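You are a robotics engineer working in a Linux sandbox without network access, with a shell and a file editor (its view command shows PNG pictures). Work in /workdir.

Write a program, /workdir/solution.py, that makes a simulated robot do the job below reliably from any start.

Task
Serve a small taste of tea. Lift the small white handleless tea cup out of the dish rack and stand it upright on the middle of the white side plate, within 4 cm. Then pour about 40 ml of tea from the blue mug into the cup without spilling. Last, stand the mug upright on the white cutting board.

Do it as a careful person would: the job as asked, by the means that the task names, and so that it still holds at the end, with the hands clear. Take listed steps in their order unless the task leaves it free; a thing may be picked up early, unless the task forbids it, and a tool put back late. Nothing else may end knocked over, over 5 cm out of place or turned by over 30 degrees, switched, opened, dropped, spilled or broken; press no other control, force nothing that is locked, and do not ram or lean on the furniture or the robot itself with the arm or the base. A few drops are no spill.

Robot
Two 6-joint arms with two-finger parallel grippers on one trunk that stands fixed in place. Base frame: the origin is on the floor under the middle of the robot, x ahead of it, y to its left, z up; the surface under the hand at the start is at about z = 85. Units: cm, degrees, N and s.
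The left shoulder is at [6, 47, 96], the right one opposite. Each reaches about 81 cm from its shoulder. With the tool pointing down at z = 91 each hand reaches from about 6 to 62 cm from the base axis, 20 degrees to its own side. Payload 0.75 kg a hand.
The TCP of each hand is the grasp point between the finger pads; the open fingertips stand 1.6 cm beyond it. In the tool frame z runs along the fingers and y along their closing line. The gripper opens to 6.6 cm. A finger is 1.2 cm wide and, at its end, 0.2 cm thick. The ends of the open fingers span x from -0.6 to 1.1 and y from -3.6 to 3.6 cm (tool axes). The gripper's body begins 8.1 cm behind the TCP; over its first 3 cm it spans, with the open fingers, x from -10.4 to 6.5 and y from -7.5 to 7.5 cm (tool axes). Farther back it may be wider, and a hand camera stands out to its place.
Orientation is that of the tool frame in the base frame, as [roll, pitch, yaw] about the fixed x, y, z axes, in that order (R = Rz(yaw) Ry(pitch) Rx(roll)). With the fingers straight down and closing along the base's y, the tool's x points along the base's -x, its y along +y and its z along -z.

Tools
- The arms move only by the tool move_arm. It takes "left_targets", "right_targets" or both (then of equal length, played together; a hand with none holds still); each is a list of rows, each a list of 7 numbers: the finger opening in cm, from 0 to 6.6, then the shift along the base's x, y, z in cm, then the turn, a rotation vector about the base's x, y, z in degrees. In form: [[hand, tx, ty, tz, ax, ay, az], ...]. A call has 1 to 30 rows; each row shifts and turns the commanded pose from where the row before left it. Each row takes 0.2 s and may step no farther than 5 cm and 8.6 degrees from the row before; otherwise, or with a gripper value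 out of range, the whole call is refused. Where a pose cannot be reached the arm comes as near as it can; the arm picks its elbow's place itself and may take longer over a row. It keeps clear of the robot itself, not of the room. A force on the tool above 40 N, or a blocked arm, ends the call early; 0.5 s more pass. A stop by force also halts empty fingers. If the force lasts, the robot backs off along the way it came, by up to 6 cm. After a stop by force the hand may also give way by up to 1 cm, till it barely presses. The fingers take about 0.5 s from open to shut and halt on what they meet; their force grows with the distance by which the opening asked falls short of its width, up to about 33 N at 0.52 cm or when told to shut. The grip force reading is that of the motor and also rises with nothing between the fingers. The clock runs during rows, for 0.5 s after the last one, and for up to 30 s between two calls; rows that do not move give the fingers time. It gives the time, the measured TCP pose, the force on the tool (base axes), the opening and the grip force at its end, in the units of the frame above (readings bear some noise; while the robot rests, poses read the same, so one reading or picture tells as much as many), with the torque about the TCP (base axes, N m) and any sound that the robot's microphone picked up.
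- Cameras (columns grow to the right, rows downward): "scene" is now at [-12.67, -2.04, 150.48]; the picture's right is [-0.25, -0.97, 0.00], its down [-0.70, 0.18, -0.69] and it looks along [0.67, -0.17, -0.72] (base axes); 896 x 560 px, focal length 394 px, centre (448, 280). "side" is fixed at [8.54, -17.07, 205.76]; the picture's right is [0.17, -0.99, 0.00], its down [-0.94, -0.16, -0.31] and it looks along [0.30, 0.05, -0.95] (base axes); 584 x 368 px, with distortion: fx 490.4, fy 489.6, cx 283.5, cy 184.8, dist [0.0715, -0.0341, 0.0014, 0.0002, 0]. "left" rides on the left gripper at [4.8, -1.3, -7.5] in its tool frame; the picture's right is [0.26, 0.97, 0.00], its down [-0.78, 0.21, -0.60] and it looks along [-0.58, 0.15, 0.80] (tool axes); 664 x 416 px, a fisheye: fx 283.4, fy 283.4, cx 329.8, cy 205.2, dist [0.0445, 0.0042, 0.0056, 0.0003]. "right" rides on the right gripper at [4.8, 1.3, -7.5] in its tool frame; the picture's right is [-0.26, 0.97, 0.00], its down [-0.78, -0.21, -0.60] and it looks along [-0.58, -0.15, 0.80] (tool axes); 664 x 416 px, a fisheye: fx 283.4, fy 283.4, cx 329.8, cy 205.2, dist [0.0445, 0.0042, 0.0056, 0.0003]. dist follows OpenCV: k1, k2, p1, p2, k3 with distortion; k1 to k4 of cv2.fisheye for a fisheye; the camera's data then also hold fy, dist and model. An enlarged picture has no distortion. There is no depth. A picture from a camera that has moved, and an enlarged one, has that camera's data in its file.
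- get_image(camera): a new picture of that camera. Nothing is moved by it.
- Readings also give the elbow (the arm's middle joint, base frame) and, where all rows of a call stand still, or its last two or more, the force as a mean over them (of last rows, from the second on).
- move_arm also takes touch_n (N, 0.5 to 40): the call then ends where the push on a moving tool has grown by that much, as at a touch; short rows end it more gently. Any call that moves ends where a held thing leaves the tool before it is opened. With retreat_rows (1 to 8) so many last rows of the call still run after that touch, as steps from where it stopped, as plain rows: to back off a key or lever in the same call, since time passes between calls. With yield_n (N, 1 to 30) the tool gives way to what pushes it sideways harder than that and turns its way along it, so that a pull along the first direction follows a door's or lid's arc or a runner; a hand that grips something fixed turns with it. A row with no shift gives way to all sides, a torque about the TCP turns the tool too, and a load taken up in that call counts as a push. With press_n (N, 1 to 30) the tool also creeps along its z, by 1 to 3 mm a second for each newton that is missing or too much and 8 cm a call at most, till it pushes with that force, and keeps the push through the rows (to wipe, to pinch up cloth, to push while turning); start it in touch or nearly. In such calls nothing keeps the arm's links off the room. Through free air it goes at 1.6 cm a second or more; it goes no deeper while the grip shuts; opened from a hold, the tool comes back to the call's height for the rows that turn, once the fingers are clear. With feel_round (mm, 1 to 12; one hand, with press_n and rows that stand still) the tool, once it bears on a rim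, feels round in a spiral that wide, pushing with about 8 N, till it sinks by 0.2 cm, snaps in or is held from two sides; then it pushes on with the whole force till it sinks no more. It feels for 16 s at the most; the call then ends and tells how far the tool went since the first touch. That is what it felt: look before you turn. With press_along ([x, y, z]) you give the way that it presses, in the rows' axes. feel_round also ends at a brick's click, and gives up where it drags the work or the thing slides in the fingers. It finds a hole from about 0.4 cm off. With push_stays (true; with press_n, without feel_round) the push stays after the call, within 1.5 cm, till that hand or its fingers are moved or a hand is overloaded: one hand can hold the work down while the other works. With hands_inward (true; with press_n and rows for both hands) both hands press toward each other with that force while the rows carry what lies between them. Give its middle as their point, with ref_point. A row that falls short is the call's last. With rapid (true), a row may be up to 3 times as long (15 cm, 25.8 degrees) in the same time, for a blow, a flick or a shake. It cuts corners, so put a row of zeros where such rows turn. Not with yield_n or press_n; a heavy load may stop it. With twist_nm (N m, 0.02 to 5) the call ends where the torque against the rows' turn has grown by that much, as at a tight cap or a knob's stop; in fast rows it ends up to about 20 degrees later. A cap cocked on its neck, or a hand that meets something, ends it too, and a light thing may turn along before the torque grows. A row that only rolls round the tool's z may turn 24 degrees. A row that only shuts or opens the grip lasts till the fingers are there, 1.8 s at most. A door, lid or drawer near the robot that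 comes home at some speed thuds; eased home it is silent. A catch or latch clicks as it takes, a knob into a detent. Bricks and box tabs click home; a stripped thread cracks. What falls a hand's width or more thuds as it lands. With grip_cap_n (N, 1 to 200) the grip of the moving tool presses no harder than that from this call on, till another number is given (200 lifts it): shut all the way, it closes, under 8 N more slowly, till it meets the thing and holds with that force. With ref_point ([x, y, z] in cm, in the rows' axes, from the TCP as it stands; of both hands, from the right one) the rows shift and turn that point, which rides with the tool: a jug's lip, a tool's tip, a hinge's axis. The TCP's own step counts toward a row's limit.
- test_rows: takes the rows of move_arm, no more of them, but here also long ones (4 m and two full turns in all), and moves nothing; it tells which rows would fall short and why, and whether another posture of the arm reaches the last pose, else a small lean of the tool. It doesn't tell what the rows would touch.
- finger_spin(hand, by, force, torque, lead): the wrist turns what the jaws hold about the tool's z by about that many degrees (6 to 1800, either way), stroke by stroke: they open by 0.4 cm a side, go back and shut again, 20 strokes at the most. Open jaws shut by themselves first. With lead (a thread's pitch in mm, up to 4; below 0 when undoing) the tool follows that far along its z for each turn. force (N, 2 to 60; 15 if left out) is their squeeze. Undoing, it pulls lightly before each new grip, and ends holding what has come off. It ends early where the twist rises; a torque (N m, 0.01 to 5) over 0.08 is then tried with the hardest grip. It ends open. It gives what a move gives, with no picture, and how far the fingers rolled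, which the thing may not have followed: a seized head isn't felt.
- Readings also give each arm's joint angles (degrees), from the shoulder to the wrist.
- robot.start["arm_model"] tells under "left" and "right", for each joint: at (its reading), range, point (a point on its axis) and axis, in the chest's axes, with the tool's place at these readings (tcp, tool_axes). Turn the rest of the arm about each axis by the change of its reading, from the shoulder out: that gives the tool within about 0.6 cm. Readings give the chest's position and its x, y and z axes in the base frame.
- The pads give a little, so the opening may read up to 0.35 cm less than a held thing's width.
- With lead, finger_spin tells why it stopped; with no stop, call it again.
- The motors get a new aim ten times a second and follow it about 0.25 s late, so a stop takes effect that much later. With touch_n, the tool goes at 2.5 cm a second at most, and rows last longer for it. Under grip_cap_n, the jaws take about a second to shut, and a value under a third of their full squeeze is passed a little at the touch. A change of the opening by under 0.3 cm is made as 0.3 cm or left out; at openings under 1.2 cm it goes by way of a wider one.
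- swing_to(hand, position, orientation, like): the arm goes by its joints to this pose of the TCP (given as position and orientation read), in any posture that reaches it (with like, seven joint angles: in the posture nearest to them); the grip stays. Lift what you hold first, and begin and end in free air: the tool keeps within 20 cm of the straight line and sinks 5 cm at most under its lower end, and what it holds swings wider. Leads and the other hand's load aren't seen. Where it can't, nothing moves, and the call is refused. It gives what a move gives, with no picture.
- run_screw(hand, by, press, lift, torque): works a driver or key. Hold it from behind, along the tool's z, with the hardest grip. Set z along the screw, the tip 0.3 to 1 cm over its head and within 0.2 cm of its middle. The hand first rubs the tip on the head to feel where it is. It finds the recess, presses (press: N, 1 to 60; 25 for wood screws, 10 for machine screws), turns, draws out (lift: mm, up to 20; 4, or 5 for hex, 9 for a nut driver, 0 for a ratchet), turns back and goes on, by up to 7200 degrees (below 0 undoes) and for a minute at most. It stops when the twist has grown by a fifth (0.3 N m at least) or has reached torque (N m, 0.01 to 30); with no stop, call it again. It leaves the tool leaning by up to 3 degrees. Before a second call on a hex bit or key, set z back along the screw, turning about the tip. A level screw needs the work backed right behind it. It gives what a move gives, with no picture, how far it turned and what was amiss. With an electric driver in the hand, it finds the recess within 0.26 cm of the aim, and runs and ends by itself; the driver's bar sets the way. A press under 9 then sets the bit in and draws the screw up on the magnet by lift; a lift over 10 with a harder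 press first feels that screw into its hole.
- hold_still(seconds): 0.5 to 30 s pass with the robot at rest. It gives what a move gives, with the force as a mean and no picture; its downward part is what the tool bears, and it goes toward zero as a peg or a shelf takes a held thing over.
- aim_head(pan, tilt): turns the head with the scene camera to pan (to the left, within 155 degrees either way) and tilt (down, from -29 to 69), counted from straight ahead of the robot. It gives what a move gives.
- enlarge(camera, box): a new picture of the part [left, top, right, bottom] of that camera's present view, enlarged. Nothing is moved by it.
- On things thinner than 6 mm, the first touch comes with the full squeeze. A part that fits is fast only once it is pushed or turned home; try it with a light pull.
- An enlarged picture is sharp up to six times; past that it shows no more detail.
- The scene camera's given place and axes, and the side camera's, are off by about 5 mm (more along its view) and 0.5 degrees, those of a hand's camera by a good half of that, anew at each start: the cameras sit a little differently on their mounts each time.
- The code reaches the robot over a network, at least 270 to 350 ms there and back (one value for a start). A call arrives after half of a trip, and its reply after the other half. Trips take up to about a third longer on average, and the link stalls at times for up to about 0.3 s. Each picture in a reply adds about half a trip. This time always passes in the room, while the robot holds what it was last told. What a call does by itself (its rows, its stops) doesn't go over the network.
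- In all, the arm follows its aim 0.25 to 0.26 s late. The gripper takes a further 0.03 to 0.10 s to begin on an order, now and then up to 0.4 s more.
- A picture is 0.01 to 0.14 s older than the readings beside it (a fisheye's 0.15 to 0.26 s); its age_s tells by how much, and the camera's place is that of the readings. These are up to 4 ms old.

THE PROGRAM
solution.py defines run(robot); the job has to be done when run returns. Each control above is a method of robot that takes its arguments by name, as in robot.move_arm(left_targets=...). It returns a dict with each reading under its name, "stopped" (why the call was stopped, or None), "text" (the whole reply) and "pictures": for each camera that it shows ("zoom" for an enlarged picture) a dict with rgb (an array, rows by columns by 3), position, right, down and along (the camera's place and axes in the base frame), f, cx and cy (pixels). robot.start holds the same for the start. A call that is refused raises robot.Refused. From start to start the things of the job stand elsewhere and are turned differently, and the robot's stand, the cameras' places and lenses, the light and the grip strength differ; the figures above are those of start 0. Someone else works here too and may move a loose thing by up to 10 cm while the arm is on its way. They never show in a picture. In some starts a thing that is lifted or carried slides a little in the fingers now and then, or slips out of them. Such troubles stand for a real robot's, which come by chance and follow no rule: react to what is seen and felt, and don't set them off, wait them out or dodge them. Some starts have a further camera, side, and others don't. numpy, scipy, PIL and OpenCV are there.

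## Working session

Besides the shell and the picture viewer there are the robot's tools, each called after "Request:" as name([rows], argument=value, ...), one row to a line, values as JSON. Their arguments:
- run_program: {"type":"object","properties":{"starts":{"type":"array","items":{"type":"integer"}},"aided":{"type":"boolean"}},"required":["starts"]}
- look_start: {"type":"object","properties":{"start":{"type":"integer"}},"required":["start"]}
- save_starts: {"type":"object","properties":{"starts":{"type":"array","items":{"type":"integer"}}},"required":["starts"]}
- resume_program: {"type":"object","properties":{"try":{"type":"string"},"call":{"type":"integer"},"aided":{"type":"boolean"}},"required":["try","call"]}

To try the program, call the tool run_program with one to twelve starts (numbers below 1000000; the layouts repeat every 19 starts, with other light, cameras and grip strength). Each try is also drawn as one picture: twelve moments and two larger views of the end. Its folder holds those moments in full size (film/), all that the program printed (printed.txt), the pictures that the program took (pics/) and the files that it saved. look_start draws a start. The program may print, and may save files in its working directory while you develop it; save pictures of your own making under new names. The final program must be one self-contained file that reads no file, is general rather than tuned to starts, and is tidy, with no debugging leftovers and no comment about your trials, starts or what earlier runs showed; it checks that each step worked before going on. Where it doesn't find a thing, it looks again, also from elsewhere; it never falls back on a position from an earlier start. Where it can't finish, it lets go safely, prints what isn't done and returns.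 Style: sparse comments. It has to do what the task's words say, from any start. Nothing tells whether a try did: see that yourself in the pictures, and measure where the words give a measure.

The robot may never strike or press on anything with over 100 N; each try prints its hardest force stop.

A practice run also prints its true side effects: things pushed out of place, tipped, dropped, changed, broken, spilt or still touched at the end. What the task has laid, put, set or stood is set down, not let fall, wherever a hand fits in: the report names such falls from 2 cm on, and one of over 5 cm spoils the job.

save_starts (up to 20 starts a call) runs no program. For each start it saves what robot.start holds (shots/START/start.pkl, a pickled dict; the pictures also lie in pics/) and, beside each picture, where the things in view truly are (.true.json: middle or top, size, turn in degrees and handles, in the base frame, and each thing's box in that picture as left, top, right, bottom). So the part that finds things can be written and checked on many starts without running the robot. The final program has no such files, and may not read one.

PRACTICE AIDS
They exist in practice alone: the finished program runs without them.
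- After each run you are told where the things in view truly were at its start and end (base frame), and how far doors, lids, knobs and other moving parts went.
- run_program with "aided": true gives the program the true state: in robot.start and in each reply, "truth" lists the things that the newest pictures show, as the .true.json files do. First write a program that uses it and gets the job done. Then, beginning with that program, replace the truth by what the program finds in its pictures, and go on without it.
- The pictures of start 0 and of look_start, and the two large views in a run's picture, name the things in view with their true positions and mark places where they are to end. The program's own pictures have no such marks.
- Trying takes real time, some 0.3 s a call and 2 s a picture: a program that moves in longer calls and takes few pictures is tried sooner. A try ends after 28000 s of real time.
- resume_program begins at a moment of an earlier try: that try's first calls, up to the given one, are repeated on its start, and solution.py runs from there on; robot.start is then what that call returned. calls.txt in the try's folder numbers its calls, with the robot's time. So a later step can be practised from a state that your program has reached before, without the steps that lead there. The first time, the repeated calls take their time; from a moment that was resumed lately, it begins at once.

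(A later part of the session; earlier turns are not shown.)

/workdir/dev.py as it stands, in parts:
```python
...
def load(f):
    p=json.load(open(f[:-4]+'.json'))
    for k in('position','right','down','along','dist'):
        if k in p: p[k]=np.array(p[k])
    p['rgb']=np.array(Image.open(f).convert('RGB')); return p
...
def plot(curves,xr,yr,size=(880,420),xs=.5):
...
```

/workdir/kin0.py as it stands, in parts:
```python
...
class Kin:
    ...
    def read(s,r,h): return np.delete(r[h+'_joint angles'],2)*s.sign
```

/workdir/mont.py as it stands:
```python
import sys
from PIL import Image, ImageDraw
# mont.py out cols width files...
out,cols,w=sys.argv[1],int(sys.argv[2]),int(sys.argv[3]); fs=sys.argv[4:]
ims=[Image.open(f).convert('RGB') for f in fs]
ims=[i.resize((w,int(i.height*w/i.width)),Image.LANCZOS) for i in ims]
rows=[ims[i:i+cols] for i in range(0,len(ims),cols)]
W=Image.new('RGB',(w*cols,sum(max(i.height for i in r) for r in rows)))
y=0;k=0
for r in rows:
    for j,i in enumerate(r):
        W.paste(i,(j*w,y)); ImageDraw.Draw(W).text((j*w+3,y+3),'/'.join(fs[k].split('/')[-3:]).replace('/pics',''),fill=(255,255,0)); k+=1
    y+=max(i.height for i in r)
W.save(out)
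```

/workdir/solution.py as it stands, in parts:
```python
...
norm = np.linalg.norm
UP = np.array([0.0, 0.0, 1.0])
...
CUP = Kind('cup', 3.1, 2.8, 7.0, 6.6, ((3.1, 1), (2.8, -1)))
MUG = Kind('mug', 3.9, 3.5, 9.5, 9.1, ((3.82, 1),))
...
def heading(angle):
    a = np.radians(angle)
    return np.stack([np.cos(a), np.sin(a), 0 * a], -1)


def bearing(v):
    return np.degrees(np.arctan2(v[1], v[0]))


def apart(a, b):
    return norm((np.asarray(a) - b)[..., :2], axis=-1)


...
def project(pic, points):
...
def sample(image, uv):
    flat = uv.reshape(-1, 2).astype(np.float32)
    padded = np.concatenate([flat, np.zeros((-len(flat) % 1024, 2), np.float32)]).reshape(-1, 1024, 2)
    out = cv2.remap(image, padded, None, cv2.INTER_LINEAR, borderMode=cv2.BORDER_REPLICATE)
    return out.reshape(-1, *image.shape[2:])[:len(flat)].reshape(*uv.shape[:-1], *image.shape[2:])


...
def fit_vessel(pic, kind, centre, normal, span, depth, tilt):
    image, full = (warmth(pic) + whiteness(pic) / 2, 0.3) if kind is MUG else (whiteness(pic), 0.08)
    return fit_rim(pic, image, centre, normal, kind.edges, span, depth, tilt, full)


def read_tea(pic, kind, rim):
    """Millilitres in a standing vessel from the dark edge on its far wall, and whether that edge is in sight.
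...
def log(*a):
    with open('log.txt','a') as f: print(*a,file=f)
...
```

Request:
run_program(starts=[101,102,103,104,105,106,107,108,109,110], aided=true)

```text
start 101: the program ran to its end; ended at 292 s after 166 calls; force stops 0; side effects: none; picture: runs/026_start101/film.png
truly, at the start (base frame, cm): small tea cup middle [58.0, -2.8, 93.2], turned -90.0 degrees; side plate top [35.9, 15.2, 85.6], turned 17.0 degrees; mug middle [41.8, -7.1, 89.7], turned -91.0 degrees; board top [41.0, -42.2, 86.1], turned 105.0 degrees; beaded rice bowl middle [62.1, -11.3, 123.6], turned -60.0 degrees; dish rack middle [63.0, 0.8, 106.0], turned -90.0 degrees; beaded rice bowl middle [60.3, -12.8, 92.8], turned -90.0 degrees; plastic board middle [41.0, -42.2, 85.5], turned 105.0 degrees; cream soup bowl middle [60.2, 6.5, 97.8], turned -90.0 degrees; cream soup bowl middle [60.2, 6.4, 96.4], turned -90.0 degrees
truly, at the end (base frame, cm): small tea cup middle [36.5, 14.2, 89.1], turned -40.0 degrees; side plate top [35.9, 15.2, 85.6], turned 17.0 degrees; mug middle [40.6, -39.2, 90.8], turned 117.0 degrees; board top [41.0, -42.2, 86.1], turned 105.0 degrees; plastic board middle [41.0, -42.2, 85.5], turned 105.0 degrees; side plate middle [35.9, 15.2, 86.0], turned 17.0 degrees; scrubbing brush middle [63.0, -52.7, 89.2], turned -90.0 degrees
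truly, parts that move: rice cooker heat dial turns from 210 (shut) to 0 (open) degrees: 210 at the start, 210 to 210 on the way, 210 at the end
Done: about 40 ml in the cup.

start 102: the program ran to its end; ended at 410 s after 233 calls; force stops 0; side effects: none; picture: runs/026_start102/film.png
truly, at the start (base frame, cm): small tea cup middle [58.0, -2.8, 93.2], turned -90.0 degrees; side plate top [37.8, 17.5, 85.6], turned -85.0 degrees; mug middle [42.9, -14.4, 89.7], turned 36.0 degrees; board top [40.8, -34.4, 86.1], turned -175.0 degrees; beaded rice bowl middle [62.1, -11.3, 123.6], turned -60.0 degrees; dish rack middle [63.0, 0.7, 106.0], turned -90.0 degrees; plastic board middle [40.8, -34.4, 85.5], turned -175.0 degrees; beaded rice bowl middle [60.3, -12.8, 92.8], turned -90.0 degrees; side plate middle [37.8, 17.5, 86.0], turned -85.0 degrees; cream soup bowl middle [60.2, 6.5, 97.8], turned -90.0 degrees; cream soup bowl middle [60.2, 6.4, 96.4], turned -90.0 degrees
truly, at the end (base frame, cm): small tea cup middle [38.0, 17.6, 89.1], turned -52.0 degrees; side plate top [37.8, 17.5, 85.6], turned -85.0 degrees; mug middle [41.0, -33.4, 90.8], turned 40.0 degrees; board top [40.8, -34.4, 86.1], turned -175.0 degrees; plastic board middle [40.8, -34.4, 85.5], turned -175.0 degrees; side plate middle [37.8, 17.5, 86.0], turned -85.0 degrees; scrubbing brush middle [63.0, -52.7, 89.2], turned -90.0 degrees
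truly, parts that move: rice cooker heat dial turns from 210 (shut) to 0 (open) degrees: 210 at the start, 210 to 210 on the way, 210 at the end; left store cupboard door turns from 0 (shut) to 108 (open) degrees: 0 at the start, 0 to 0 on the way, 0 at the end
Setback: the cup is not where it was
Done: about 41 ml in the cup.

start 103: the program ran to its end; ended at 340 s after 197 calls; force stops 0; side effects: none; picture: runs/026_start103/film.png
truly, at the start (base frame, cm): small tea cup middle [58.0, -2.8, 93.2], turned -90.0 degrees; side plate top [34.7, 23.2, 85.6], turned 101.0 degrees; mug middle [38.7, -3.8, 89.7], turned -122.0 degrees; board top [47.4, -39.8, 86.1], turned 87.0 degrees; beaded rice bowl middle [62.1, -11.3, 123.6], turned -60.0 degrees; side plate middle [34.7, 23.2, 86.0], turned 101.0 degrees; dish rack middle [63.0, 0.7, 106.0], turned -90.0 degrees; beaded rice bowl middle [60.3, -12.8, 92.8], turned -90.0 degrees; cream soup bowl middle [60.2, 6.5, 97.8], turned -90.0 degrees
truly, at the end (base frame, cm): small tea cup middle [34.2, 24.1, 89.1], turned -37.0 degrees; side plate top [34.7, 23.2, 85.6], turned 101.0 degrees; mug middle [48.7, -42.0, 90.8], turned -78.0 degrees; board top [47.4, -39.8, 86.1], turned 87.0 degrees; plastic board middle [47.4, -39.8, 85.5], turned 87.0 degrees; side plate middle [34.7, 23.2, 86.0], turned 101.0 degrees
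truly, parts that move: rice cooker heat dial turns from 210 (shut) to 0 (open) degrees: 210 at the start, 210 to 210 on the way, 210 at the end; left store cupboard door turns from 0 (shut) to 108 (open) degrees: 0 at the start, 0 to 0 on the way, 0 at the end
Done: about 42 ml in the cup.

start 104: the program ran to its end; ended at 345 s after 199 calls; force stops 0; side effects: none; picture: runs/026_start104/film.png
truly, at the start (base frame, cm): small tea cup middle [58.0, -2.8, 93.2], turned -90.0 degrees; side plate top [38.8, 16.0, 85.6], turned 11.0 degrees; mug middle [40.8, -16.1, 89.7], turned -166.0 degrees; board top [39.5, -40.9, 86.1], turned 33.0 degrees; beaded rice bowl middle [62.1, -11.3, 123.6], turned -60.0 degrees; dish rack middle [63.0, 0.7, 106.0], turned -90.0 degrees; beaded rice bowl middle [60.3, -12.8, 92.8], turned -90.0 degrees; plastic board middle [39.5, -40.9, 85.5], turned 33.0 degrees
truly, at the end (base frame, cm): small tea cup middle [38.0, 16.6, 89.1], turned -46.0 degrees; side plate top [38.8, 16.0, 85.6], turned 11.0 degrees; mug middle [39.3, -43.1, 90.8], turned -98.0 degrees; board top [39.5, -40.9, 86.1], turned 33.0 degrees; plastic board middle [39.5, -40.9, 85.5], turned 33.0 degrees; side plate middle [38.8, 16.0, 86.0], turned 11.0 degrees; scrubbing brush middle [63.0, -52.7, 89.2], turned -90.0 degrees
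truly, parts that move: rice cooker heat dial turns from 210 (shut) to 0 (open) degrees: 210 at the start, 210 to 210 on the way, 210 at the end; left store cupboard door turns from 0 (shut) to 108 (open) degrees: 0 at the start, 0 to 0 on the way, 0 at the end
Done: about 43 ml in the cup.

start 105: the program ran to its end; ended at 270 s after 161 calls; force stops 0; side effects: none; picture: runs/026_start105/film.png
truly, at the start (base frame, cm): small tea cup middle [58.0, -2.8, 93.2], turned -90.0 degrees; side plate top [36.8, 13.7, 85.6], turned -179.0 degrees; mug middle [45.3, -9.8, 89.7], turned 76.0 degrees; board top [41.8, -41.4, 86.1], turned -114.0 degrees; beaded rice bowl middle [62.1, -11.3, 123.6], turned -60.0 degrees; plastic board middle [41.8, -41.4, 85.5], turned -114.0 degrees; beaded rice bowl middle [60.3, -12.8, 92.8], turned -90.0 degrees; dish rack middle [63.0, 0.8, 106.0], turned -90.0 degrees
truly, at the end (base frame, cm): small tea cup middle [35.6, 12.2, 89.1], turned -47.0 degrees; side plate top [36.8, 13.7, 85.6], turned -179.0 degrees; mug middle [42.8, -42.4, 90.8], turned -24.0 degrees; board top [41.8, -41.4, 86.1], turned -114.0 degrees; plastic board middle [41.8, -41.4, 85.5], turned -114.0 degrees; scrubbing brush middle [63.0, -52.7, 89.2], turned -90.0 degrees
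truly, parts that move: rice cooker heat dial turns from 210 (shut) to 0 (open) degrees: 210 at the start, 210 to 210 on the way, 210 at the end
Done: about 41 ml in the cup.

start 106: the program ran to its end; ended at 272 s after 157 calls; force stops 0; side effects: none; picture: runs/026_start106/film.png
truly, at the start (base frame, cm): small tea cup middle [58.0, -2.8, 93.2], turned -90.0 degrees; side plate top [37.2, 24.9, 85.6], turned 154.0 degrees; mug middle [34.2, 2.6, 89.7], turned 149.0 degrees; board top [34.7, -33.7, 86.1], turned 86.0 degrees; beaded rice bowl middle [62.1, -11.3, 123.6], turned -60.0 degrees; plastic board middle [34.7, -33.7, 85.5], turned 86.0 degrees; dish rack middle [63.0, 0.8, 106.0], turned -90.0 degrees; beaded rice bowl middle [60.3, -12.8, 92.8], turned -90.0 degrees; side plate middle [37.2, 24.9, 86.0], turned 154.0 degrees; cream soup bowl middle [60.2, 6.5, 97.8], turned -90.0 degrees; cream soup bowl middle [60.2, 6.4, 96.4], turned -90.0 degrees; cream soup bowl middle [60.2, 6.5, 95.1], turned -90.0 degrees; cream soup bowl middle [60.3, 6.5, 93.7], turned -90.0 degrees
truly, at the end (base frame, cm): small tea cup middle [36.2, 24.4, 89.1], turned -49.0 degrees; side plate top [37.2, 24.9, 85.6], turned 154.0 degrees; mug middle [35.9, -35.1, 90.8], turned -93.0 degrees; board top [34.7, -33.7, 86.1], turned 86.0 degrees; plastic board middle [34.7, -33.7, 85.5], turned 86.0 degrees; side plate middle [37.2, 24.9, 86.0], turned 154.0 degrees; scrubbing brush middle [63.0, -52.7, 89.2], turned -90.0 degrees
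truly, parts that move: rice cooker heat dial turns from 210 (shut) to 0 (open) degrees: 210 at the start, 210 to 210 on the way, 210 at the end; left store cupboard door turns from 0 (shut) to 108 (open) degrees: 0 at the start, 0 to 0 on the way, 0 at the end
Done: about 43 ml in the cup.

start 107: the program ran to its end; ended at 424 s after 252 calls; force stops 0; side effects: none; picture: runs/026_start107/film.png
truly, at the start (base frame, cm): small tea cup middle [58.0, -2.8, 93.2], turned -90.0 degrees; side plate top [40.4, 10.7, 85.6], turned -89.0 degrees; mug middle [36.5, -7.6, 89.7], turned 73.0 degrees; board top [36.0, -38.7, 86.1], turned 101.0 degrees; beaded rice bowl middle [62.1, -11.3, 123.6], turned -60.0 degrees; plastic board middle [36.0, -38.7, 85.5], turned 101.0 degrees; beaded rice bowl middle [60.3, -12.8, 92.8], turned -90.0 degrees; dish rack middle [63.0, 0.7, 106.0], turned -90.0 degrees
truly, at the end (base frame, cm): small tea cup middle [39.0, 11.3, 89.1], turned -22.0 degrees; side plate top [40.4, 10.7, 85.6], turned -89.0 degrees; mug middle [37.2, -38.5, 90.8], turned -25.0 degrees; board top [36.0, -38.7, 86.1], turned 101.0 degrees; plastic board middle [36.0, -38.7, 85.5], turned 101.0 degrees; scrubbing brush middle [63.0, -52.7, 89.2], turned -90.0 degrees
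truly, parts that move: rice cooker heat dial turns from 210 (shut) to 0 (open) degrees: 210 at the start, 210 to 210 on the way, 210 at the end; left store cupboard door turns from 0 (shut) to 108 (open) degrees: 0 at the start, 0 to 0 on the way, 0 at the end
Setback: the mug has slid in the fingers
Done: about 44 ml in the cup.

start 108: the program ran to its end; ended at 404 s after 245 calls; force stops 0; side effects: none; picture: runs/026_start108/film.png
truly, at the start (base frame, cm): small tea cup middle [58.0, -2.8, 93.2], turned -90.0 degrees; side plate top [38.9, 18.8, 85.6], turned -81.0 degrees; mug middle [36.0, -6.5, 89.7], turned 142.0 degrees; board top [38.4, -33.8, 86.1], turned 175.0 degrees; beaded rice bowl middle [62.1, -11.3, 123.6], turned -60.0 degrees; plastic board middle [38.4, -33.8, 85.5], turned 175.0 degrees; dish rack middle [63.0, 0.8, 106.0], turned -90.0 degrees; beaded rice bowl middle [60.3, -12.8, 92.8], turned -90.0 degrees; side plate middle [38.9, 18.8, 86.0], turned -81.0 degrees; cream soup bowl middle [60.2, 6.5, 97.8], turned -90.0 degrees
truly, at the end (base frame, cm): small tea cup middle [38.6, 18.7, 89.1], turned -25.0 degrees; side plate top [38.9, 18.8, 85.6], turned -81.0 degrees; mug middle [38.7, -35.3, 90.8], turned -85.0 degrees; board top [38.4, -33.8, 86.1], turned 175.0 degrees; plastic board middle [38.4, -33.8, 85.5], turned 175.0 degrees; side plate middle [38.9, 18.8, 86.0], turned -81.0 degrees; scrubbing brush middle [63.0, -52.7, 89.2], turned -90.0 degrees
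truly, parts that move: rice cooker heat dial turns from 210 (shut) to 0 (open) degrees: 210 at the start, 210 to 210 on the way, 210 at the end; left store cupboard door turns from 0 (shut) to 108 (open) degrees: 0 at the start, 0 to 0 on the way, 0 at the end
Done: about 40 ml in the cup.

start 109: the program ran to its end; ended at 358 s after 205 calls; force stops 0; side effects: none; picture: runs/026_start109/film.png
truly, at the start (base frame, cm): small tea cup middle [58.0, -7.8, 93.2], turned -90.0 degrees; side plate top [37.2, 18.1, 85.6], turned -109.0 degrees; mug middle [31.5, -18.2, 89.7], turned 151.0 degrees; board top [40.7, -46.9, 86.1], turned -40.0 degrees; beaded rice bowl middle [62.1, -16.3, 123.6], turned -60.0 degrees; dish rack middle [63.0, -4.3, 106.0], turned -90.0 degrees; beaded rice bowl middle [60.3, -17.8, 92.8], turned -90.0 degrees; plastic board middle [40.7, -46.9, 85.5], turned -40.0 degrees; side plate middle [37.2, 18.1, 86.0], turned -109.0 degrees; cream soup bowl middle [60.2, 1.5, 97.8], turned -90.0 degrees; cream soup bowl middle [60.2, 1.4, 96.4], turned -90.0 degrees
truly, at the end (base frame, cm): small tea cup middle [37.5, 18.8, 89.1], turned -35.0 degrees; side plate top [37.2, 18.1, 85.6], turned -109.0 degrees; mug middle [40.4, -47.5, 90.8], turned -80.0 degrees; board top [40.7, -46.9, 86.1], turned -40.0 degrees; plastic board middle [40.7, -46.9, 85.5], turned -40.0 degrees; side plate middle [37.2, 18.1, 86.0], turned -109.0 degrees
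truly, parts that move: rice cooker heat dial turns from 210 (shut) to 0 (open) degrees: 210 at the start, 210 to 210 on the way, 210 at the end; left store cupboard door turns from 0 (shut) to 108 (open) degrees: 0 at the start, 0 to 0 on the way, 0 at the end
Setback: the cup is not where it was
Done: about 49 ml in the cup.

start 110: the program ran to its end; ended at 358 s after 201 calls; force stops 0; side effects: none; picture: runs/026_start110/film.png
truly, at the start (base frame, cm): small tea cup middle [58.0, 2.2, 93.2], turned -90.0 degrees; side plate top [36.7, 22.1, 85.6], turned 9.0 degrees; mug middle [39.5, -6.3, 89.7], turned 179.0 degrees; board top [39.8, -36.2, 86.1], turned 37.0 degrees; side plate middle [36.7, 22.1, 86.0], turned 9.0 degrees; beaded rice bowl middle [62.1, -6.3, 123.6], turned -60.0 degrees; dish rack middle [63.0, 5.8, 106.0], turned -90.0 degrees; cream soup bowl middle [60.2, 11.5, 97.8], turned -90.0 degrees; cream soup bowl middle [60.2, 11.4, 96.4], turned -90.0 degrees; cream soup bowl middle [60.2, 11.5, 95.1], turned -90.0 degrees; cream soup bowl middle [60.3, 11.5, 93.7], turned -90.0 degrees; cream soup bowl middle [60.3, 11.5, 92.4], turned -90.0 degrees; beaded rice bowl middle [60.3, -7.8, 92.8], turned -90.0 degrees; plastic board middle [39.8, -36.2, 85.5], turned 37.0 degrees
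truly, at the end (base frame, cm): small tea cup middle [35.3, 22.2, 89.1], turned -26.0 degrees; side plate top [36.7, 22.1, 85.6], turned 9.0 degrees; mug middle [40.2, -38.3, 90.8], turned -86.0 degrees; board top [39.8, -36.2, 86.1], turned 37.0 degrees; plastic board middle [39.8, -36.2, 85.5], turned 37.0 degrees; side plate middle [36.7, 22.1, 86.0], turned 9.0 degrees; scrubbing brush middle [63.0, -47.7, 89.2], turned -90.0 degrees
truly, parts that move: rice cooker heat dial turns from 210 (shut) to 0 (open) degrees: 210 at the start, 210 to 210 on the way, 210 at the end; left store cupboard door turns from 0 (shut) to 108 (open) degrees: 0 at the start, 0 to 0 on the way, 0 at the end
Done: about 39 ml in the cup.
```

```bash
cd /workdir; for s in 101 102 103 104 105 106 107 108 109 110; do echo == $s; grep -h -E "DOSE|SETBACK|STOP|TRUE (lifted|drawn)|carry cup" runs/026_start$s/log.txt | sed "s/, ('mug'.*//" | cut -c1-170; grep -h "held" runs/026_start$s/log.txt | awk '{printf "%s ", $NF}'; echo; done
```

```text
== 101
   TRUE lifted [(' cup', [57.7, -3.5, 100.6], -85.0, 10, 96.4)
   TRUE drawn [(' cup', [46.1, -3.1, 101.2], -86.0, 6, 97.3)
carry cup(132,1,40,1.3) 3.7 [35.5 15.5 92.6]@30
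DOSE tea 60.4 wanted 28.0 peak 81.1 tilt 59.6 poured 26.6 total 26.6 lag 0.3
DOSE tea 33.8 wanted 13.4 peak 83.7 tilt 59.3 poured 12.6 total 39.2 lag 0.5
2.2 2.08 2.2 2.08 2.15 2.12 2.3 2.15 2.1 2.2 2.04 
== 102
   TRUE lifted [(' cup', [58.3, -3.5, 101.2], -79.0, 15, 97.0)
   TRUE drawn [(' cup', [46.6, -3.1, 101.6], -78.0, 14, 97.5)
carry cup(132,1,37,1.3) 21.2 [31.63  0.   92.  ]@15
SETBACK the cup is not where it was
carry cup(180,1,0,2.4) 21.1 [31.76  0.   92.  ]@0
carry cup(150,-1,0,2.3) 1.1 [39.75 17.25 92.6 ]@20
DOSE tea 70.8 wanted 28.0 peak 79.1 tilt 61.6 poured 25.9 total 25.9 lag 0.4
DOSE tea 44.9 wanted 14.1 peak 81.6 tilt 61.8 poured 14.0 total 39.9 lag 0.5
2.2 2.42 2.2 2.33 2.2 -0.06 2.2 2.14 1.55 1.54 1.56 1.56 1.53 2.2 2.14 
== 103
   TRUE lifted [(' cup', [58.0, -3.4, 100.9], -85.0, 12, 96.6)
   TRUE drawn [(' cup', [46.1, -3.4, 101.4], -85.0, 9, 97.3)
carry cup(132,1,39,1.3) 23.2 [30.13  0.   92.  ]@15
carry cup(180,-1,0,2.3) 1.1 [35.   23.75 92.6 ]@20
DOSE tea 70.8 wanted 28.0 peak 79.1 tilt 61.3 poured 22.9 total 22.9 lag 1.1
DOSE tea 47.9 wanted 17.1 peak 82.3 tilt 61.1 poured 18.5 total 41.4 lag 0.7
2.2 2.31 2.2 2.52 2.2 1.81 0.98 0.99 1.0 1.02 0.94 2.2 1.08 
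== 104
   TRUE lifted [(' cup', [58.3, -4.0, 101.1], -88.0, 14, 96.7)
   TRUE drawn [(' cup', [46.4, -3.4, 101.4], -87.0, 11, 97.2)
carry cup(132,1,35,1.3) 21.1 [28.36  0.   92.  ]@15
carry cup(150,-1,0,2.4) 1.1 [37.75 16.75 92.6 ]@20
DOSE tea 58.1 wanted 28.0 peak 81.6 tilt 60.4 poured 32.5 total 32.5 lag -1.0
DOSE tea 25.6 wanted 7.5 peak 82.6 tilt 60.3 poured 8.9 total 41.4 lag -1.5
2.2 2.37 2.2 2.27 2.2 2.06 2.1 2.05 2.03 2.01 2.01 2.2 2.46 
== 105
   TRUE lifted [(' cup', [57.9, -3.8, 100.8], -89.0, 10, 96.7)
   TRUE drawn [(' cup', [46.4, -3.7, 101.6], -89.0, 8, 97.6)
carry cup(132,1,38,1.3) 2.2 [35.25 13.75 92.6 ]@30
DOSE tea 62.7 wanted 28.0 peak 80.7 tilt 61.8 poured 32.5 total 32.5 lag -1.0
DOSE tea 30.2 wanted 7.5 peak 81.5 tilt 61.3 poured 8.9 total 41.4 lag -1.4
2.2 2.35 2.2 2.1 1.96 1.97 1.96 1.95 2.02 2.2 2.06 
== 106
   TRUE lifted [(' cup', [58.2, -4.0, 101.1], -83.0, 10, 97.1)
   TRUE drawn [(' cup', [46.8, -3.4, 102.1], -83.0, 8, 98.1)
carry cup(132,1,42,1.3) 25.6 [27.22 -4.   92.  ]@15
carry cup(120,1,0,2.2) 3.0 [37.   24.25 92.6 ]@30
DOSE tea 65.0 wanted 28.0 peak 80.2 tilt 58.8 poured 42.9 total 42.9 lag -3.3
2.2 2.17 2.2 2.12 2.08 2.16 2.16 2.09 2.2 2.92 
== 107
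   TRUE lifted [(' cup', [57.4, -3.1, 101.0], -80.0, 10, 96.9)
   TRUE drawn [(' cup', [47.5, -2.1, 101.1], -64.0, 24, 96.3)
carry cup(132,1,26,1.3) 23.3 [27.34 -1.   92.  ]@15
carry cup(120,-1,0,2.2) 1.1 [38.2 10.5 92.6]@20
SETBACK the mug has slid in the fingers
DOSE tea 61.6 wanted 28.0 peak 80.9 tilt 62.8 poured 27.3 total 27.3 lag 0.1
DOSE tea 34.2 wanted 12.7 peak 83.2 tilt 62.5 poured 16.3 total 43.6 lag -0.8
2.2 2.23 2.2 2.2 2.2 -0.57 -0.49 -0.49 -0.56 2.2 2.16 1.75 1.72 1.72 1.7 1.72 1.53 2.2 2.38 
== 108
   TRUE lifted [(' cup', [58.9, -2.7, 99.7], -65.0, 16, 95.3)
   TRUE drawn [(' cup', [47.5, -2.7, 100.2], -65.0, 14, 96.0)
carry cup(132,1,24,1.3) 23.7 [28.49  3.   92.  ]@15
carry cup(132,1,24,1.3) 21.7 [28.49  3.   92.  ]@15
carry cup(132,1,24,1.3) 21.7 [28.49  3.   92.  ]@15
carry cup(120,-1,0,2.3) 1.1 [38.  18.5 92.6]@20
DOSE tea 72.0 wanted 28.0 peak 78.9 tilt 57.5 poured 38.4 total 38.4 lag -2.2
DOSE tea 38.5 wanted 9.0 peak 79.0 tilt 57.8 poured 6.7 total 37.7 lag -1.5
2.2 2.33 2.2 2.18 2.2 2.7 2.6 2.59 2.59 2.43 2.2 2.39 2.46 2.46 2.43 2.41 2.2 2.33 
== 109
   TRUE lifted [(' cup', [58.1, -8.8, 101.0], -85.0, 7, 97.2)
   TRUE drawn [(' cup', [46.6, -8.5, 101.8], -84.0, 8, 97.9)
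carry cup(132,1,40,1.3) 21.3 [29.8  0.  92. ]@15
SETBACK the cup is not where it was
carry cup(120,-1,0,1.9) 1.1 [37.75 17.25 92.6 ]@20
DOSE tea 73.1 wanted 28.0 peak 78.6 tilt 59.0 poured 19.2 total 19.2 lag 1.8
DOSE tea 53.9 wanted 20.8 peak 82.6 tilt 58.9 poured 28.1 total 47.3 lag 0.1
2.2 1.93 2.2 1.96 2.2 2.22 2.22 2.24 2.22 2.26 2.21 2.2 1.94 
== 110
   TRUE lifted [(' cup', [59.1, 1.6, 101.0], -65.0, 22, 96.4)
   TRUE drawn [(' cup', [47.6, 2.2, 101.5], -65.0, 17, 97.0)
carry cup(132,1,39,1.0) 21.6 [27.77  0.   92.  ]@15
carry cup(180,-1,0,2.3) 1.1 [36.   22.25 92.6 ]@20
DOSE tea 60.4 wanted 28.0 peak 81.1 tilt 60.0 poured 31.8 total 31.8 lag -0.8
DOSE tea 28.6 wanted 8.2 peak 82.3 tilt 60.5 poured 7.4 total 39.2 lag -0.6
2.2 2.32 2.2 2.61 2.2 2.56 2.41 2.37 2.49 2.41 2.22 2.2 2.37 
```

```bash
cd /workdir; grep -v sunk runs/026_start109/log.txt | cut -c1-200 | awk '/STEP the tea/{n++} n>=1' | grep -v -E "^(left|right) at" | head -90
```

```text
STEP the tea in the cup
pour plan inf None
transfer [(inf, None), (21.2, mug(104,-1,0,2.2))]
   sight mug [-0.91  1.15  0.3 ] [ 1.71 -3.76 57.15] 0.77
   offset [-0.79  0.88  0.03]
   gap 0.53 [0.01 0.09 0.2 ]
   held [0.28 0.09 0.24] [ -1.57   1.81 -57.25] [0.63, 0.62] 0.49 depth 2.2
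carry mug(104,-1,0,2.0) 21.3 [31.19  0.   94.5 ]@193
   plate 1.0 [38. 17. 87.]@0
   board 0.42 [ 40.5 -46.5  86.1]@140
   held [0.3  0.09 0.08] [ -2.15   1.94 -57.23] [0.45, 0.42] 0.49 depth 1.96
   TRUE over [(' cup', [37.6, 18.7, 89.1], -35.0, 0, 85.6), ('mug', [28.8, -0.3, 91.4], -163.0, 5, 86.3)]
   plate 1.0 [38. 17. 87.]@0
   board 0.96 [ 41.  -47.   86.1]@140
   rack 0.9 [52.   -5.75 85.  ]@0
   examine mug [31.  -0.5 94.5] [31.3  -0.63 94.37] 0.93
   mug [31.2  -0.63 94.5 ]@-164 tea 73.1 True
   examine cup [38.34 17.84 92.6 ] [38.7  17.97 92.19] 0.8
STEP the tea in the cup
pour plan 0.8 mug(-60,-1,0,2.2)
   sight mug [-0.67  1.13  0.47] [ 0.45  0.38 57.3 ] 0.79
   offset [-0.64  1.16  0.47]
   gap 0.38 [ 0.05 -0.09  0.01]
   held [ 0.35  0.06 -0.02] [  0.81  -0.84 -57.29] [0.54, 0.52] 0.38 depth 2.2
   plate 0.85 [37.75 17.25 87.  ]@0
   examine cup [38.34 17.84 92.6 ] [38.69 17.98 92.21] 0.75
   held [0.54 0.07 0.  ] [  1.18  -0.3  -57.29] [0.47, 0.45] 0.38 depth 2.22
   examine cup [38.35 17.85 92.6 ] [38.41 17.96 92.45] 0.42
   held [ 0.57  0.07 -0.02] [  0.7   -0.8  -57.29] [0.5, 0.47] 0.38 depth 2.22
   by arm [ 0.27 -1.95  7.27] by hand cam [ 0.14 -2.03  8.08] 0.27
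   by head [ 0.45 -1.82  7.4 ] tilt 59.1 hand 59.3 [0.55, 0.55, 0.56]
lip miss [ 0.63  0.17 -0.97] tilt 59.1
   examine cup [38.28 17.91 92.6 ] [38.46 17.89 92.48] 0.42
   held [0.58 0.1  0.02] [  0.72  -0.82 -57.29] [0.52, 0.5] 0.34 depth 2.24
   by arm [ 0.66 -1.69  6.4 ] by hand cam [ 0.76 -1.55  6.45] 0.35
   by head [ 0.97 -1.49  6.36] tilt 59.0 hand 59.4 [0.56, 0.56, 0.56]
lip miss [ 0.05 -0.21  0.16] tilt 59.0
   examine cup [38.36 17.86 92.6 ] [38.17 17.94 92.89] 0.43
   cup holds 19.2 True
DOSE tea 73.1 wanted 28.0 peak 78.6 tilt 59.0 poured 19.2 total 19.2 lag 1.8
   examine cup [38.42 18.04 92.6 ] [38.28 18.01 92.58] 0.47
   held [ 0.59  0.07 -0.04] [  0.61  -1.   -57.29] [0.47, 0.45] 0.38 depth 2.22
   by arm [ 0.68 -2.16  6.76] by hand cam [ 0.57 -2.16  7.34] 0.31
   by head [ 0.86 -2.01  6.87] tilt 58.9 hand 59.2 [0.54, 0.54, 0.54]
lip miss [ 0.19  0.33 -0.41] tilt 58.9
   examine cup [38.26 18.   92.6 ] [38.21 17.97 92.66] 0.43
   cup holds 47.3 True
DOSE tea 53.9 wanted 20.8 peak 82.6 tilt 58.9 poured 28.1 total 47.3 lag 0.1
   held [0.67 0.04 0.04] [  0.76  -0.38 -57.29] [0.5, 0.52] 0.38 depth 2.26
carry mug(-60,-1,0,2.2) 22.1 [30.04  2.   94.5 ]@-46
   plate 0.94 [37.75 17.5  87.  ]@0
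   board 0.96 [ 41.  -47.   86.1]@140
   held [ 0.59 -0.03  0.  ] [  0.51  -0.52 -57.3 ] [0.5, 0.47] 0.38 depth 2.21
   TRUE over [(' cup', [37.5, 18.8, 89.1], -35.0, 0, 85.6), ('mug', [30.2, 1.6, 91.4], -40.0, 1, 86.5)]
   plate 1.0 [38.  17.5 87. ]@0
   board 0.96 [ 41.  -47.   86.1]@140
   rack 0.9 [52.   -5.75 85.  ]@0
   examine mug [29.5  2.  94.5] [29.53  2.07 94.55] 0.94
   mug [29.56  2.07 94.5 ]@-40 tea 28.1 True
   examine cup [38.27 17.99 92.6 ] [38.69 18.02 92.19] 0.8
   cup holds 48.8 True
STEP the mug on the board
transfer [(21.1, mug(104,1,0,2.2)), (1.2, mug(-82,-1,0,2.2))]
   sight mug [-1.3   1.18  0.35] [ 2.88 -2.68 57.17] 0.84
   offset [-1.1   0.99  0.28]
   gap 0.38 [0.07 0.1  0.18]
   held [0.25 0.   0.26] [ -3.57   0.67 -57.18] [0.57, 0.55] 0.34 depth 2.2
carry mug(-82,-1,0,1.9) 1.2 [ 41.  -47.   95.6]@270
   plate 1.0 [38. 17. 87.]@0
   board 0.83 [ 40.5 -47.   86.1]@140
   held [ 0.23 -0.02  0.01] [ -4.41   0.35 -57.13] [0.61, 0.44] 0.34 depth 1.94
   TRUE over [(' cup', [37.5, 18.8, 89.1], -35.0, 0, 85.6), ('mug', [40.1, -47.6, 93.2], -81.0, 3, 88.2)]
   plate 1.0 [38. 17. 87.]@0
   board 0.93 [ 41.  -47.5  86.1]@140
   rack 0.9 [52.   -5.75 85.  ]@0
   examine mug [ 41.5 -47.   95.6] [ 40.6  -46.54  95.25] 0.87
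   mug [ 40.27 -46.25  95.6 ]@-80 tea 139.3 False
   examine cup [38.33 17.89 92.6 ] [38.7  18.03 92.17] 0.8
   cup holds 48.8 True
```

```bash
cd /workdir; grep -v sunk runs/026_start108/log.txt | cut -c1-200 | awk '/STEP the tea/{n++} n>=2' | grep -E "STEP|examine cup|holds|DOSE|lip miss|mug \[.*tea"; ls runs/026_start108/pics | grep zoom | grep png | tr '\n' ' '; cat dev.py | head -30
```

```text
STEP the tea in the cup
   examine cup [37.87 18.68 92.6 ] [38.07 18.76 92.36] 0.63
   examine cup [37.86 18.68 92.6 ] [37.98 18.71 92.48] 0.41
lip miss [ 1.65  0.49 -0.46] tilt 57.8
   examine cup [37.87 18.67 92.6 ] [37.99 18.72 92.46] 0.47
lip miss [-0.13 -0.06  0.17] tilt 57.5
   examine cup [37.87 18.67 92.6 ] [37.92 18.69 92.55] 0.48
   cup holds 38.4 True
DOSE tea 72.0 wanted 28.0 peak 78.9 tilt 57.5 poured 38.4 total 38.4 lag -2.2
   mug [28.66  3.08 94.5 ]@-44 tea 38.5 True
   examine cup [37.88 18.67 92.6 ] [38.09 18.76 92.34] 0.81
   cup holds 33.3 True
STEP the tea in the cup
   examine cup [37.87 18.68 92.6 ] [38.05 18.75 92.38] 0.63
   cup holds 31.0 True
   examine cup [37.86 18.68 92.6 ] [37.96 18.71 92.5 ] 0.47
lip miss [ 0.69  0.06 -0.25] tilt 58.1
   examine cup [37.87 18.67 92.6 ] [37.97 18.71 92.48] 0.5
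lip miss [-0.15 -0.04 -0.09] tilt 57.8
   examine cup [37.87 18.67 92.6 ] [37.96 18.7  92.5 ] 0.5
   cup holds 37.7 True
DOSE tea 38.5 wanted 9.0 peak 79.0 tilt 57.8 poured 6.7 total 37.7 lag -1.5
   mug [30.02  2.77 94.5 ]@-48 tea 35.0 True
   examine cup [37.87 18.67 92.6 ] [38.1  18.77 92.33] 0.81
   cup holds 39.2 True
STEP the mug on the board
   mug [ 38.28 -33.41  95.6 ]@-84 tea 102.4 False
   examine cup [37.87 18.68 92.6 ] [38.09 18.77 92.34] 0.81
   cup holds 39.9 True
006_zoom.png 007_zoom.png 008_zoom.png 049_zoom.png 050_zoom.png 088_zoom.png 089_zoom.png 126_zoom.png 127_zoom.png 145_zoom.png 148_zoom.png 150_zoom.png 153_zoom.png 155_zoom.png 159_zoom.png 185_zoom.png 186_zoom.png 200_zoom.png 203_zoom.png 205_zoom.png 208_zoom.png 210_zoom.png 214_zoom.png 238_zoom.png 239_zoom.png 273_zoom.png 274_zoom.png import json, numpy as np, cv2
from PIL import Image
def load(f):
    p=json.load(open(f[:-4]+'.json'))
    for k in('position','right','down','along','dist'):
        if k in p: p[k]=np.array(p[k])
    p['rgb']=np.array(Image.open(f).convert('RGB')); return p
def draw(im,uv,col=(255,0,0),r=1):
    for u in np.asarray(uv).reshape(-1,2):
        if np.all(np.abs(u)<1e4): cv2.circle(im,(int(round(u[0]*16)),int(round(u[1]*16))),int(r*16),col,-1,cv2.LINE_AA,4)
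def plot(curves,xr,yr,size=(880,420),xs=.5):
    im=np.full((size[1],size[0],3),255,np.uint8)
    X=lambda x:((np.asarray(x)-xr[0])/(xr[1]-xr[0])*size[0]); Y=lambda y:((yr[1]-np.asarray(y))/(yr[1]-yr[0])*size[1])
    for x in np.arange(np.ceil(xr[0]/xs)*xs,xr[1],xs): cv2.line(im,(int(X(x)),0),(int(X(x)),size[1]),(220,220,220)); cv2.putText(im,f'{x:g}',(int(X(x))+2,size[1]-4),0,.4,(0,0,0))
    for y in np.linspace(*yr,5)[1:-1]: cv2.line(im,(0,int(Y(y))),(size[0],int(Y(y))),(220,220,220)); cv2.putText(im,f'{y:.2g}',(2,int(Y(y))-2),0,.4,(0,0,0))
    cols=[(0,0,0),(255,0,0),(0,160,0),(0,0,255),(255,140,0),(160,0,160),(0,170,170),(130,130,0),(130,130,130),(255,100,200)]
    for k,(x,y) in enumerate(curves):
        ok=np.isfinite(y); cv2.polylines(im,[np.c_[X(x)[ok],Y(y)[ok]].astype(np.int32)],False,cols[k%10],1,cv2.LINE_AA)
    return im
```

```bash
cd /workdir; P=runs/026_start108/pics; python3 mont.py /tmp/m.png 3 520 $P/159_zoom.png $P/186_zoom.png $P/200_zoom.png $P/214_zoom.png $P/239_zoom.png $P/274_zoom.png
```

```text
(no output)
```

View /tmp/m.png

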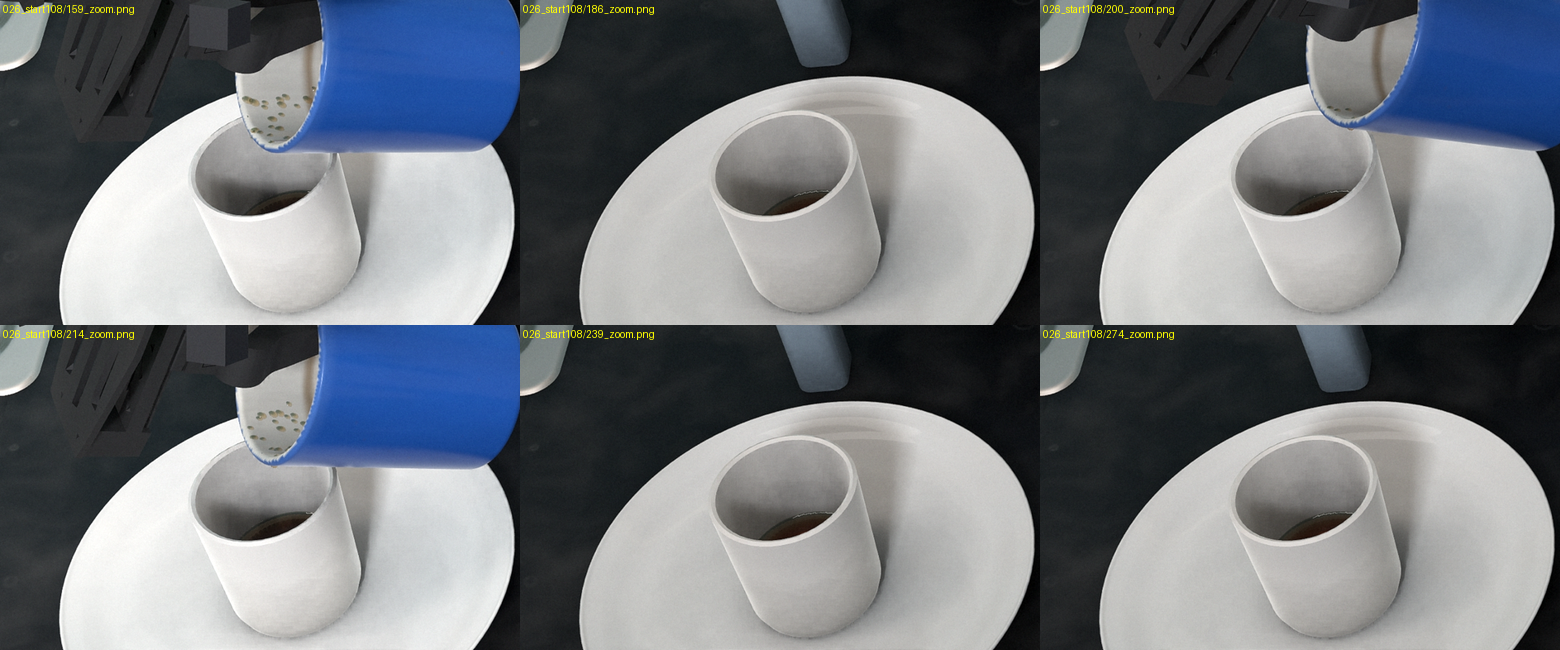

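```bash
cd /workdir; cat > lev2.py <<'EOF'
import sys,re,glob,numpy as np,dev,cv2
from solution import *
from PIL import Image
def prof(pic,rim,kind=CUP):
    step, eye = 0.03, pic['position']
    depths = np.arange(1.0, kind.depth, step)
    wall = rim + kind.inner * heading(bearing(rim - eye) + np.linspace(-25, 25, 41)) - depths[:, None, None] * UP
    through = eye + (wall - eye) * (rim[2] - eye[2]) / (wall[..., 2:] - eye[2])
    visible = apart(through, rim) < kind.inner - 0.12
    colours = sample(pic['rgb'].astype(np.float32), project(pic, wall))
    p=np.log([np.median(c[v], 0) + 5 for c, v in zip(colours, visible) if v.sum() >= 8]).T
    return depths[:p.shape[1]],p,colours
if __name__=='__main__':
    run=sys.argv[1]; g=np.array(eval(sys.argv[2])); cur=[];cur2=[]; crops=[]
    for n in sys.argv[3:]:
        pic=dev.load(f'runs/{run}/pics/{n}_zoom.png')
        rim,_,q=fit_vessel(pic,CUP,g,UP,2,.3,1)
        d,p,c=prof(pic,rim); ml=np.pi*2.8**2*(6.6-d-.08)
        print(n,rim,q,read_tea(pic,CUP,rim)); cur.append((ml,p[2])); cur2.append((ml,p[0]-p[2]))
        u=project(pic,rim).astype(int); im=pic['rgb'][u[1]-10:u[1]+90,u[0]-70:u[0]+90]
        crops.append(cv2.resize((255*(im/255.)**.55).astype(np.uint8),(440,275),interpolation=cv2.INTER_CUBIC))
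    while len(crops)%4: crops.append(crops[0]*0)
    Image.fromarray(np.vstack([np.hstack([dev.plot(cur,(10,70),(2,5.6),xs=5),dev.plot(cur2,(10,70),(-.5,1.5),xs=5)])]+[np.hstack(crops[i:i+4]) for i in range(0,len(crops),4)])).save('/tmp/m.png')
EOF
python3 lev2.py 026_start108 "[37.87,18.67,92.6]" 159 186 200 203 214 239 274
```

```text
159 [37.93 18.69 92.54] 0.4791666666666667 (np.float64(38.4229347904645), True)
186 [38.09 18.76 92.34] 0.8083333333333333 (np.float64(33.25061664559427), True)
200 [38.05 18.75 92.38] 0.6333333333333333 (np.float64(31.033908869221314), True)
203 [37.96 18.71 92.5 ] 0.4708333333333333 (np.float64(31.033908869221314), True)
214 [37.96 18.7  92.5 ] 0.5 (np.float64(37.68403219834018), True)
239 [38.1  18.77 92.33] 0.8083333333333333 (np.float64(39.16183738258883), True)
274 [38.09 18.77 92.34] 0.8083333333333333 (np.float64(39.90073997471313), True)
```

View /tmp/m.png

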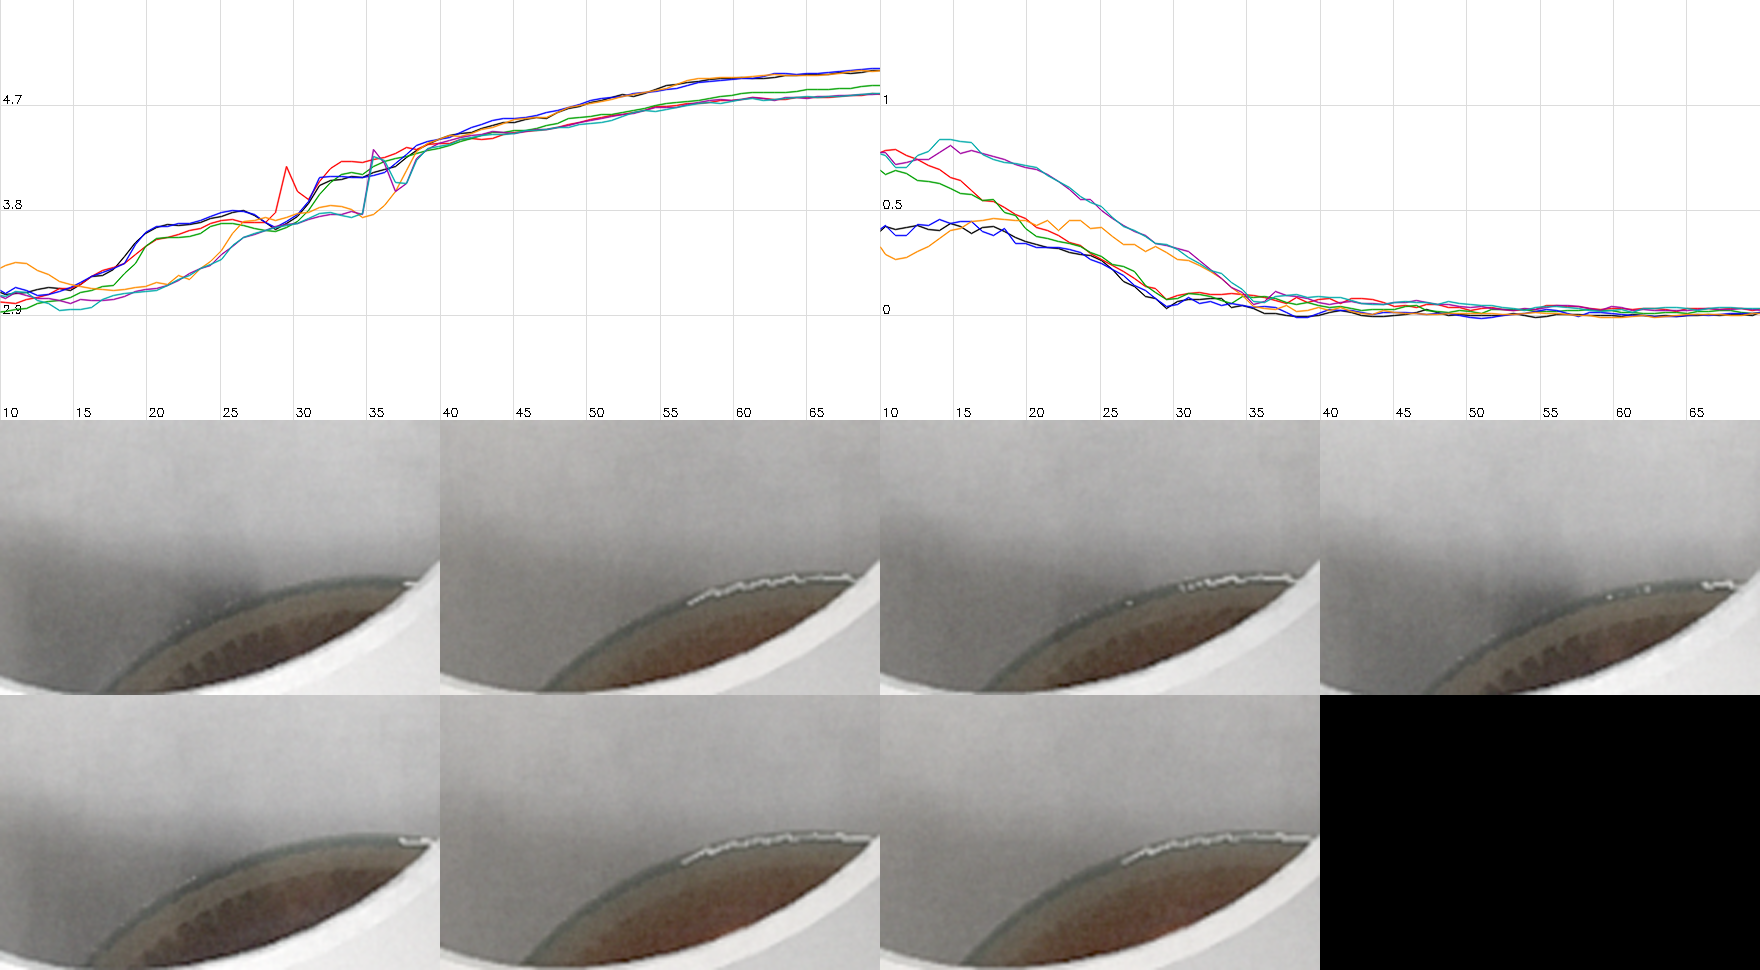

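```bash
cd /workdir; cat > lev3.py <<'EOF'
import sys,re,glob,pickle,numpy as np,dev,json
from solution import *
from lev2 import prof
out={}
for run in sys.argv[1:]:
    L=open(run+'/log.txt').read()
    ex=re.findall(r'examine (cup|mug) \[([^\]]*)\] \[([^\]]*)\] ([\d.]+)',L)
    ex=[(k,np.array(g.split(),float),np.array(r.split(),float),float(q)) for k,g,r,q in ex]
    i=0; seq=[]
    for f in sorted(glob.glob(run+'/pics/*_zoom.png')):
        if i>=len(ex): break
        pic=dev.load(f); k,g,r,q=ex[i]; kind=CUP if k=='cup' else MUG
        u=project(pic,g-UP*2*(k=='mug')); size=norm(project(pic,g+[0,1,0])-project(pic,g))
        if norm(u-np.array(pic['rgb'].shape[1::-1])/2)<14:
            i+=1
            if q>.3 and g[2]<96: seq.append((k,f[-12:-9],*prof(pic,r,kind)[:2],read_tea(pic,kind,r)))
    out[run]=seq; print(run,i,len(ex))
pickle.dump(out,open('/tmp/lev.pkl','wb'))
EOF
python3 lev3.py runs/026_* runs/024_* | tr '\n' ';'; cat > lev4.py <<'EOF'
import pickle,numpy as np,sys
D=pickle.load(open('/tmp/lev.pkl','rb')); step=.03
def sh(p,cm): return p[np.clip(np.arange(len(p))+round(cm/step),0,len(p)-1)]
def hinge(d,p):
    b=p[0]-p[2]; best=None
    rise=b-np.array([np.median(b[max(0,i-30):max(1,i-8)]) for i in range(len(b))])
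    on=(rise>.1)&(sh(rise,.15)>.13)&(sh(b,.4)>b)
    return d[on.argmax()]-.08 if on.any() else None
for run,seq in D.items():
    for kind,r,H in(('cup',2.8,6.6),('mug',3.5,9.1)):
        s=[]
        for k,n,d,p,(old,seen) in seq:
            if k!=kind: continue
            h=hinge(d,p)
            if seen or h: s.append(f"{old if seen else 0:.0f}/{np.pi*r*r*(H-h) if h else 0:.0f}")
        print(run[5:],kind,' '.join(s))
EOF
python3 lev4.py
```

```text
runs/026_start101 16 16;runs/026_start102 23 23;runs/026_start103 18 18;runs/026_start104 18 18;runs/026_start105 16 16;runs/026_start106 14 14;runs/026_start107 23 23;runs/026_start108 22 22;runs/026_start109 21 21;runs/026_start110 18 18;runs/024_start1 20 20;runs/024_start11 16 16;runs/024_start12 16 16;runs/024_start15 18 18;runs/024_start34 18 18;runs/024_start7 21 21;026_start101 cup 38/0 27/28 27/28 40/40 40/40 41/39
026_start101 mug 60/241 60/0 60/58 19/18
026_start102 cup 43/0 26/26 26/26 40/39 41/39 41/39
026_start102 mug 71/69 34/32
026_start103 cup 23/24 24/24 41/40 42/40 42/41
026_start103 mug 72/70 71/244 72/243 71/244 29/30
026_start104 cup 33/34 33/33 41/42 43/42 43/42
026_start104 mug 58/57 26/16
026_start105 cup 33/33 37/32 41/42 41/42 41/41
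026_start105 mug 63/61 20/20
026_start106 cup 43/42 44/42 43/45
026_start106 mug 66/240 65/241 65/242 23/28
026_start107 cup 27/28 27/28 27/28 44/43 44/44 44/45
026_start107 mug 62/61 62/61 62/61 62/58 62/60 15/16
026_start108 cup 38/31 33/31 31/32 31/31 32/31 37/38 39/37 40/38
026_start108 mug 73/71 73/71 73/71 72/70 38/37 33/32
026_start109 cup 19/19 24/25 48/48 49/48 49/48
026_start109 mug 72/244 72/243 72/243 73/243 73/72 28/27
026_start110 cup 42/31 44/33 41/39 39/40 39/39
026_start110 mug 62/60 62/61 62/60 60/57 29/19
024_start1 cup 0/73 27/29 27/31 41/41 41/41 41/42
024_start1 mug 64/242 64/63 63/61 63/61 19/20
024_start11 cup 41/104 41/39 41/39
024_start11 mug 67/67 62/60 60/60 62/60 17/19
024_start12 cup 32/31 33/32 41/41 42/42 41/42
024_start12 mug 62/240 62/61 62/60 18/17 0/241
024_start15 cup 42/41 41/40 41/40
024_start15 mug 74/241 74/240 73/240 73/240 72/242 32/241
024_start34 cup 29/28 30/31 41/42 41/41 41/41
024_start34 mug 66/242 65/64 65/64 65/242 22/23
024_start7 cup 22/0 28/30 42/28 41/41 40/41 41/41
024_start7 mug 62/61 20/22
```

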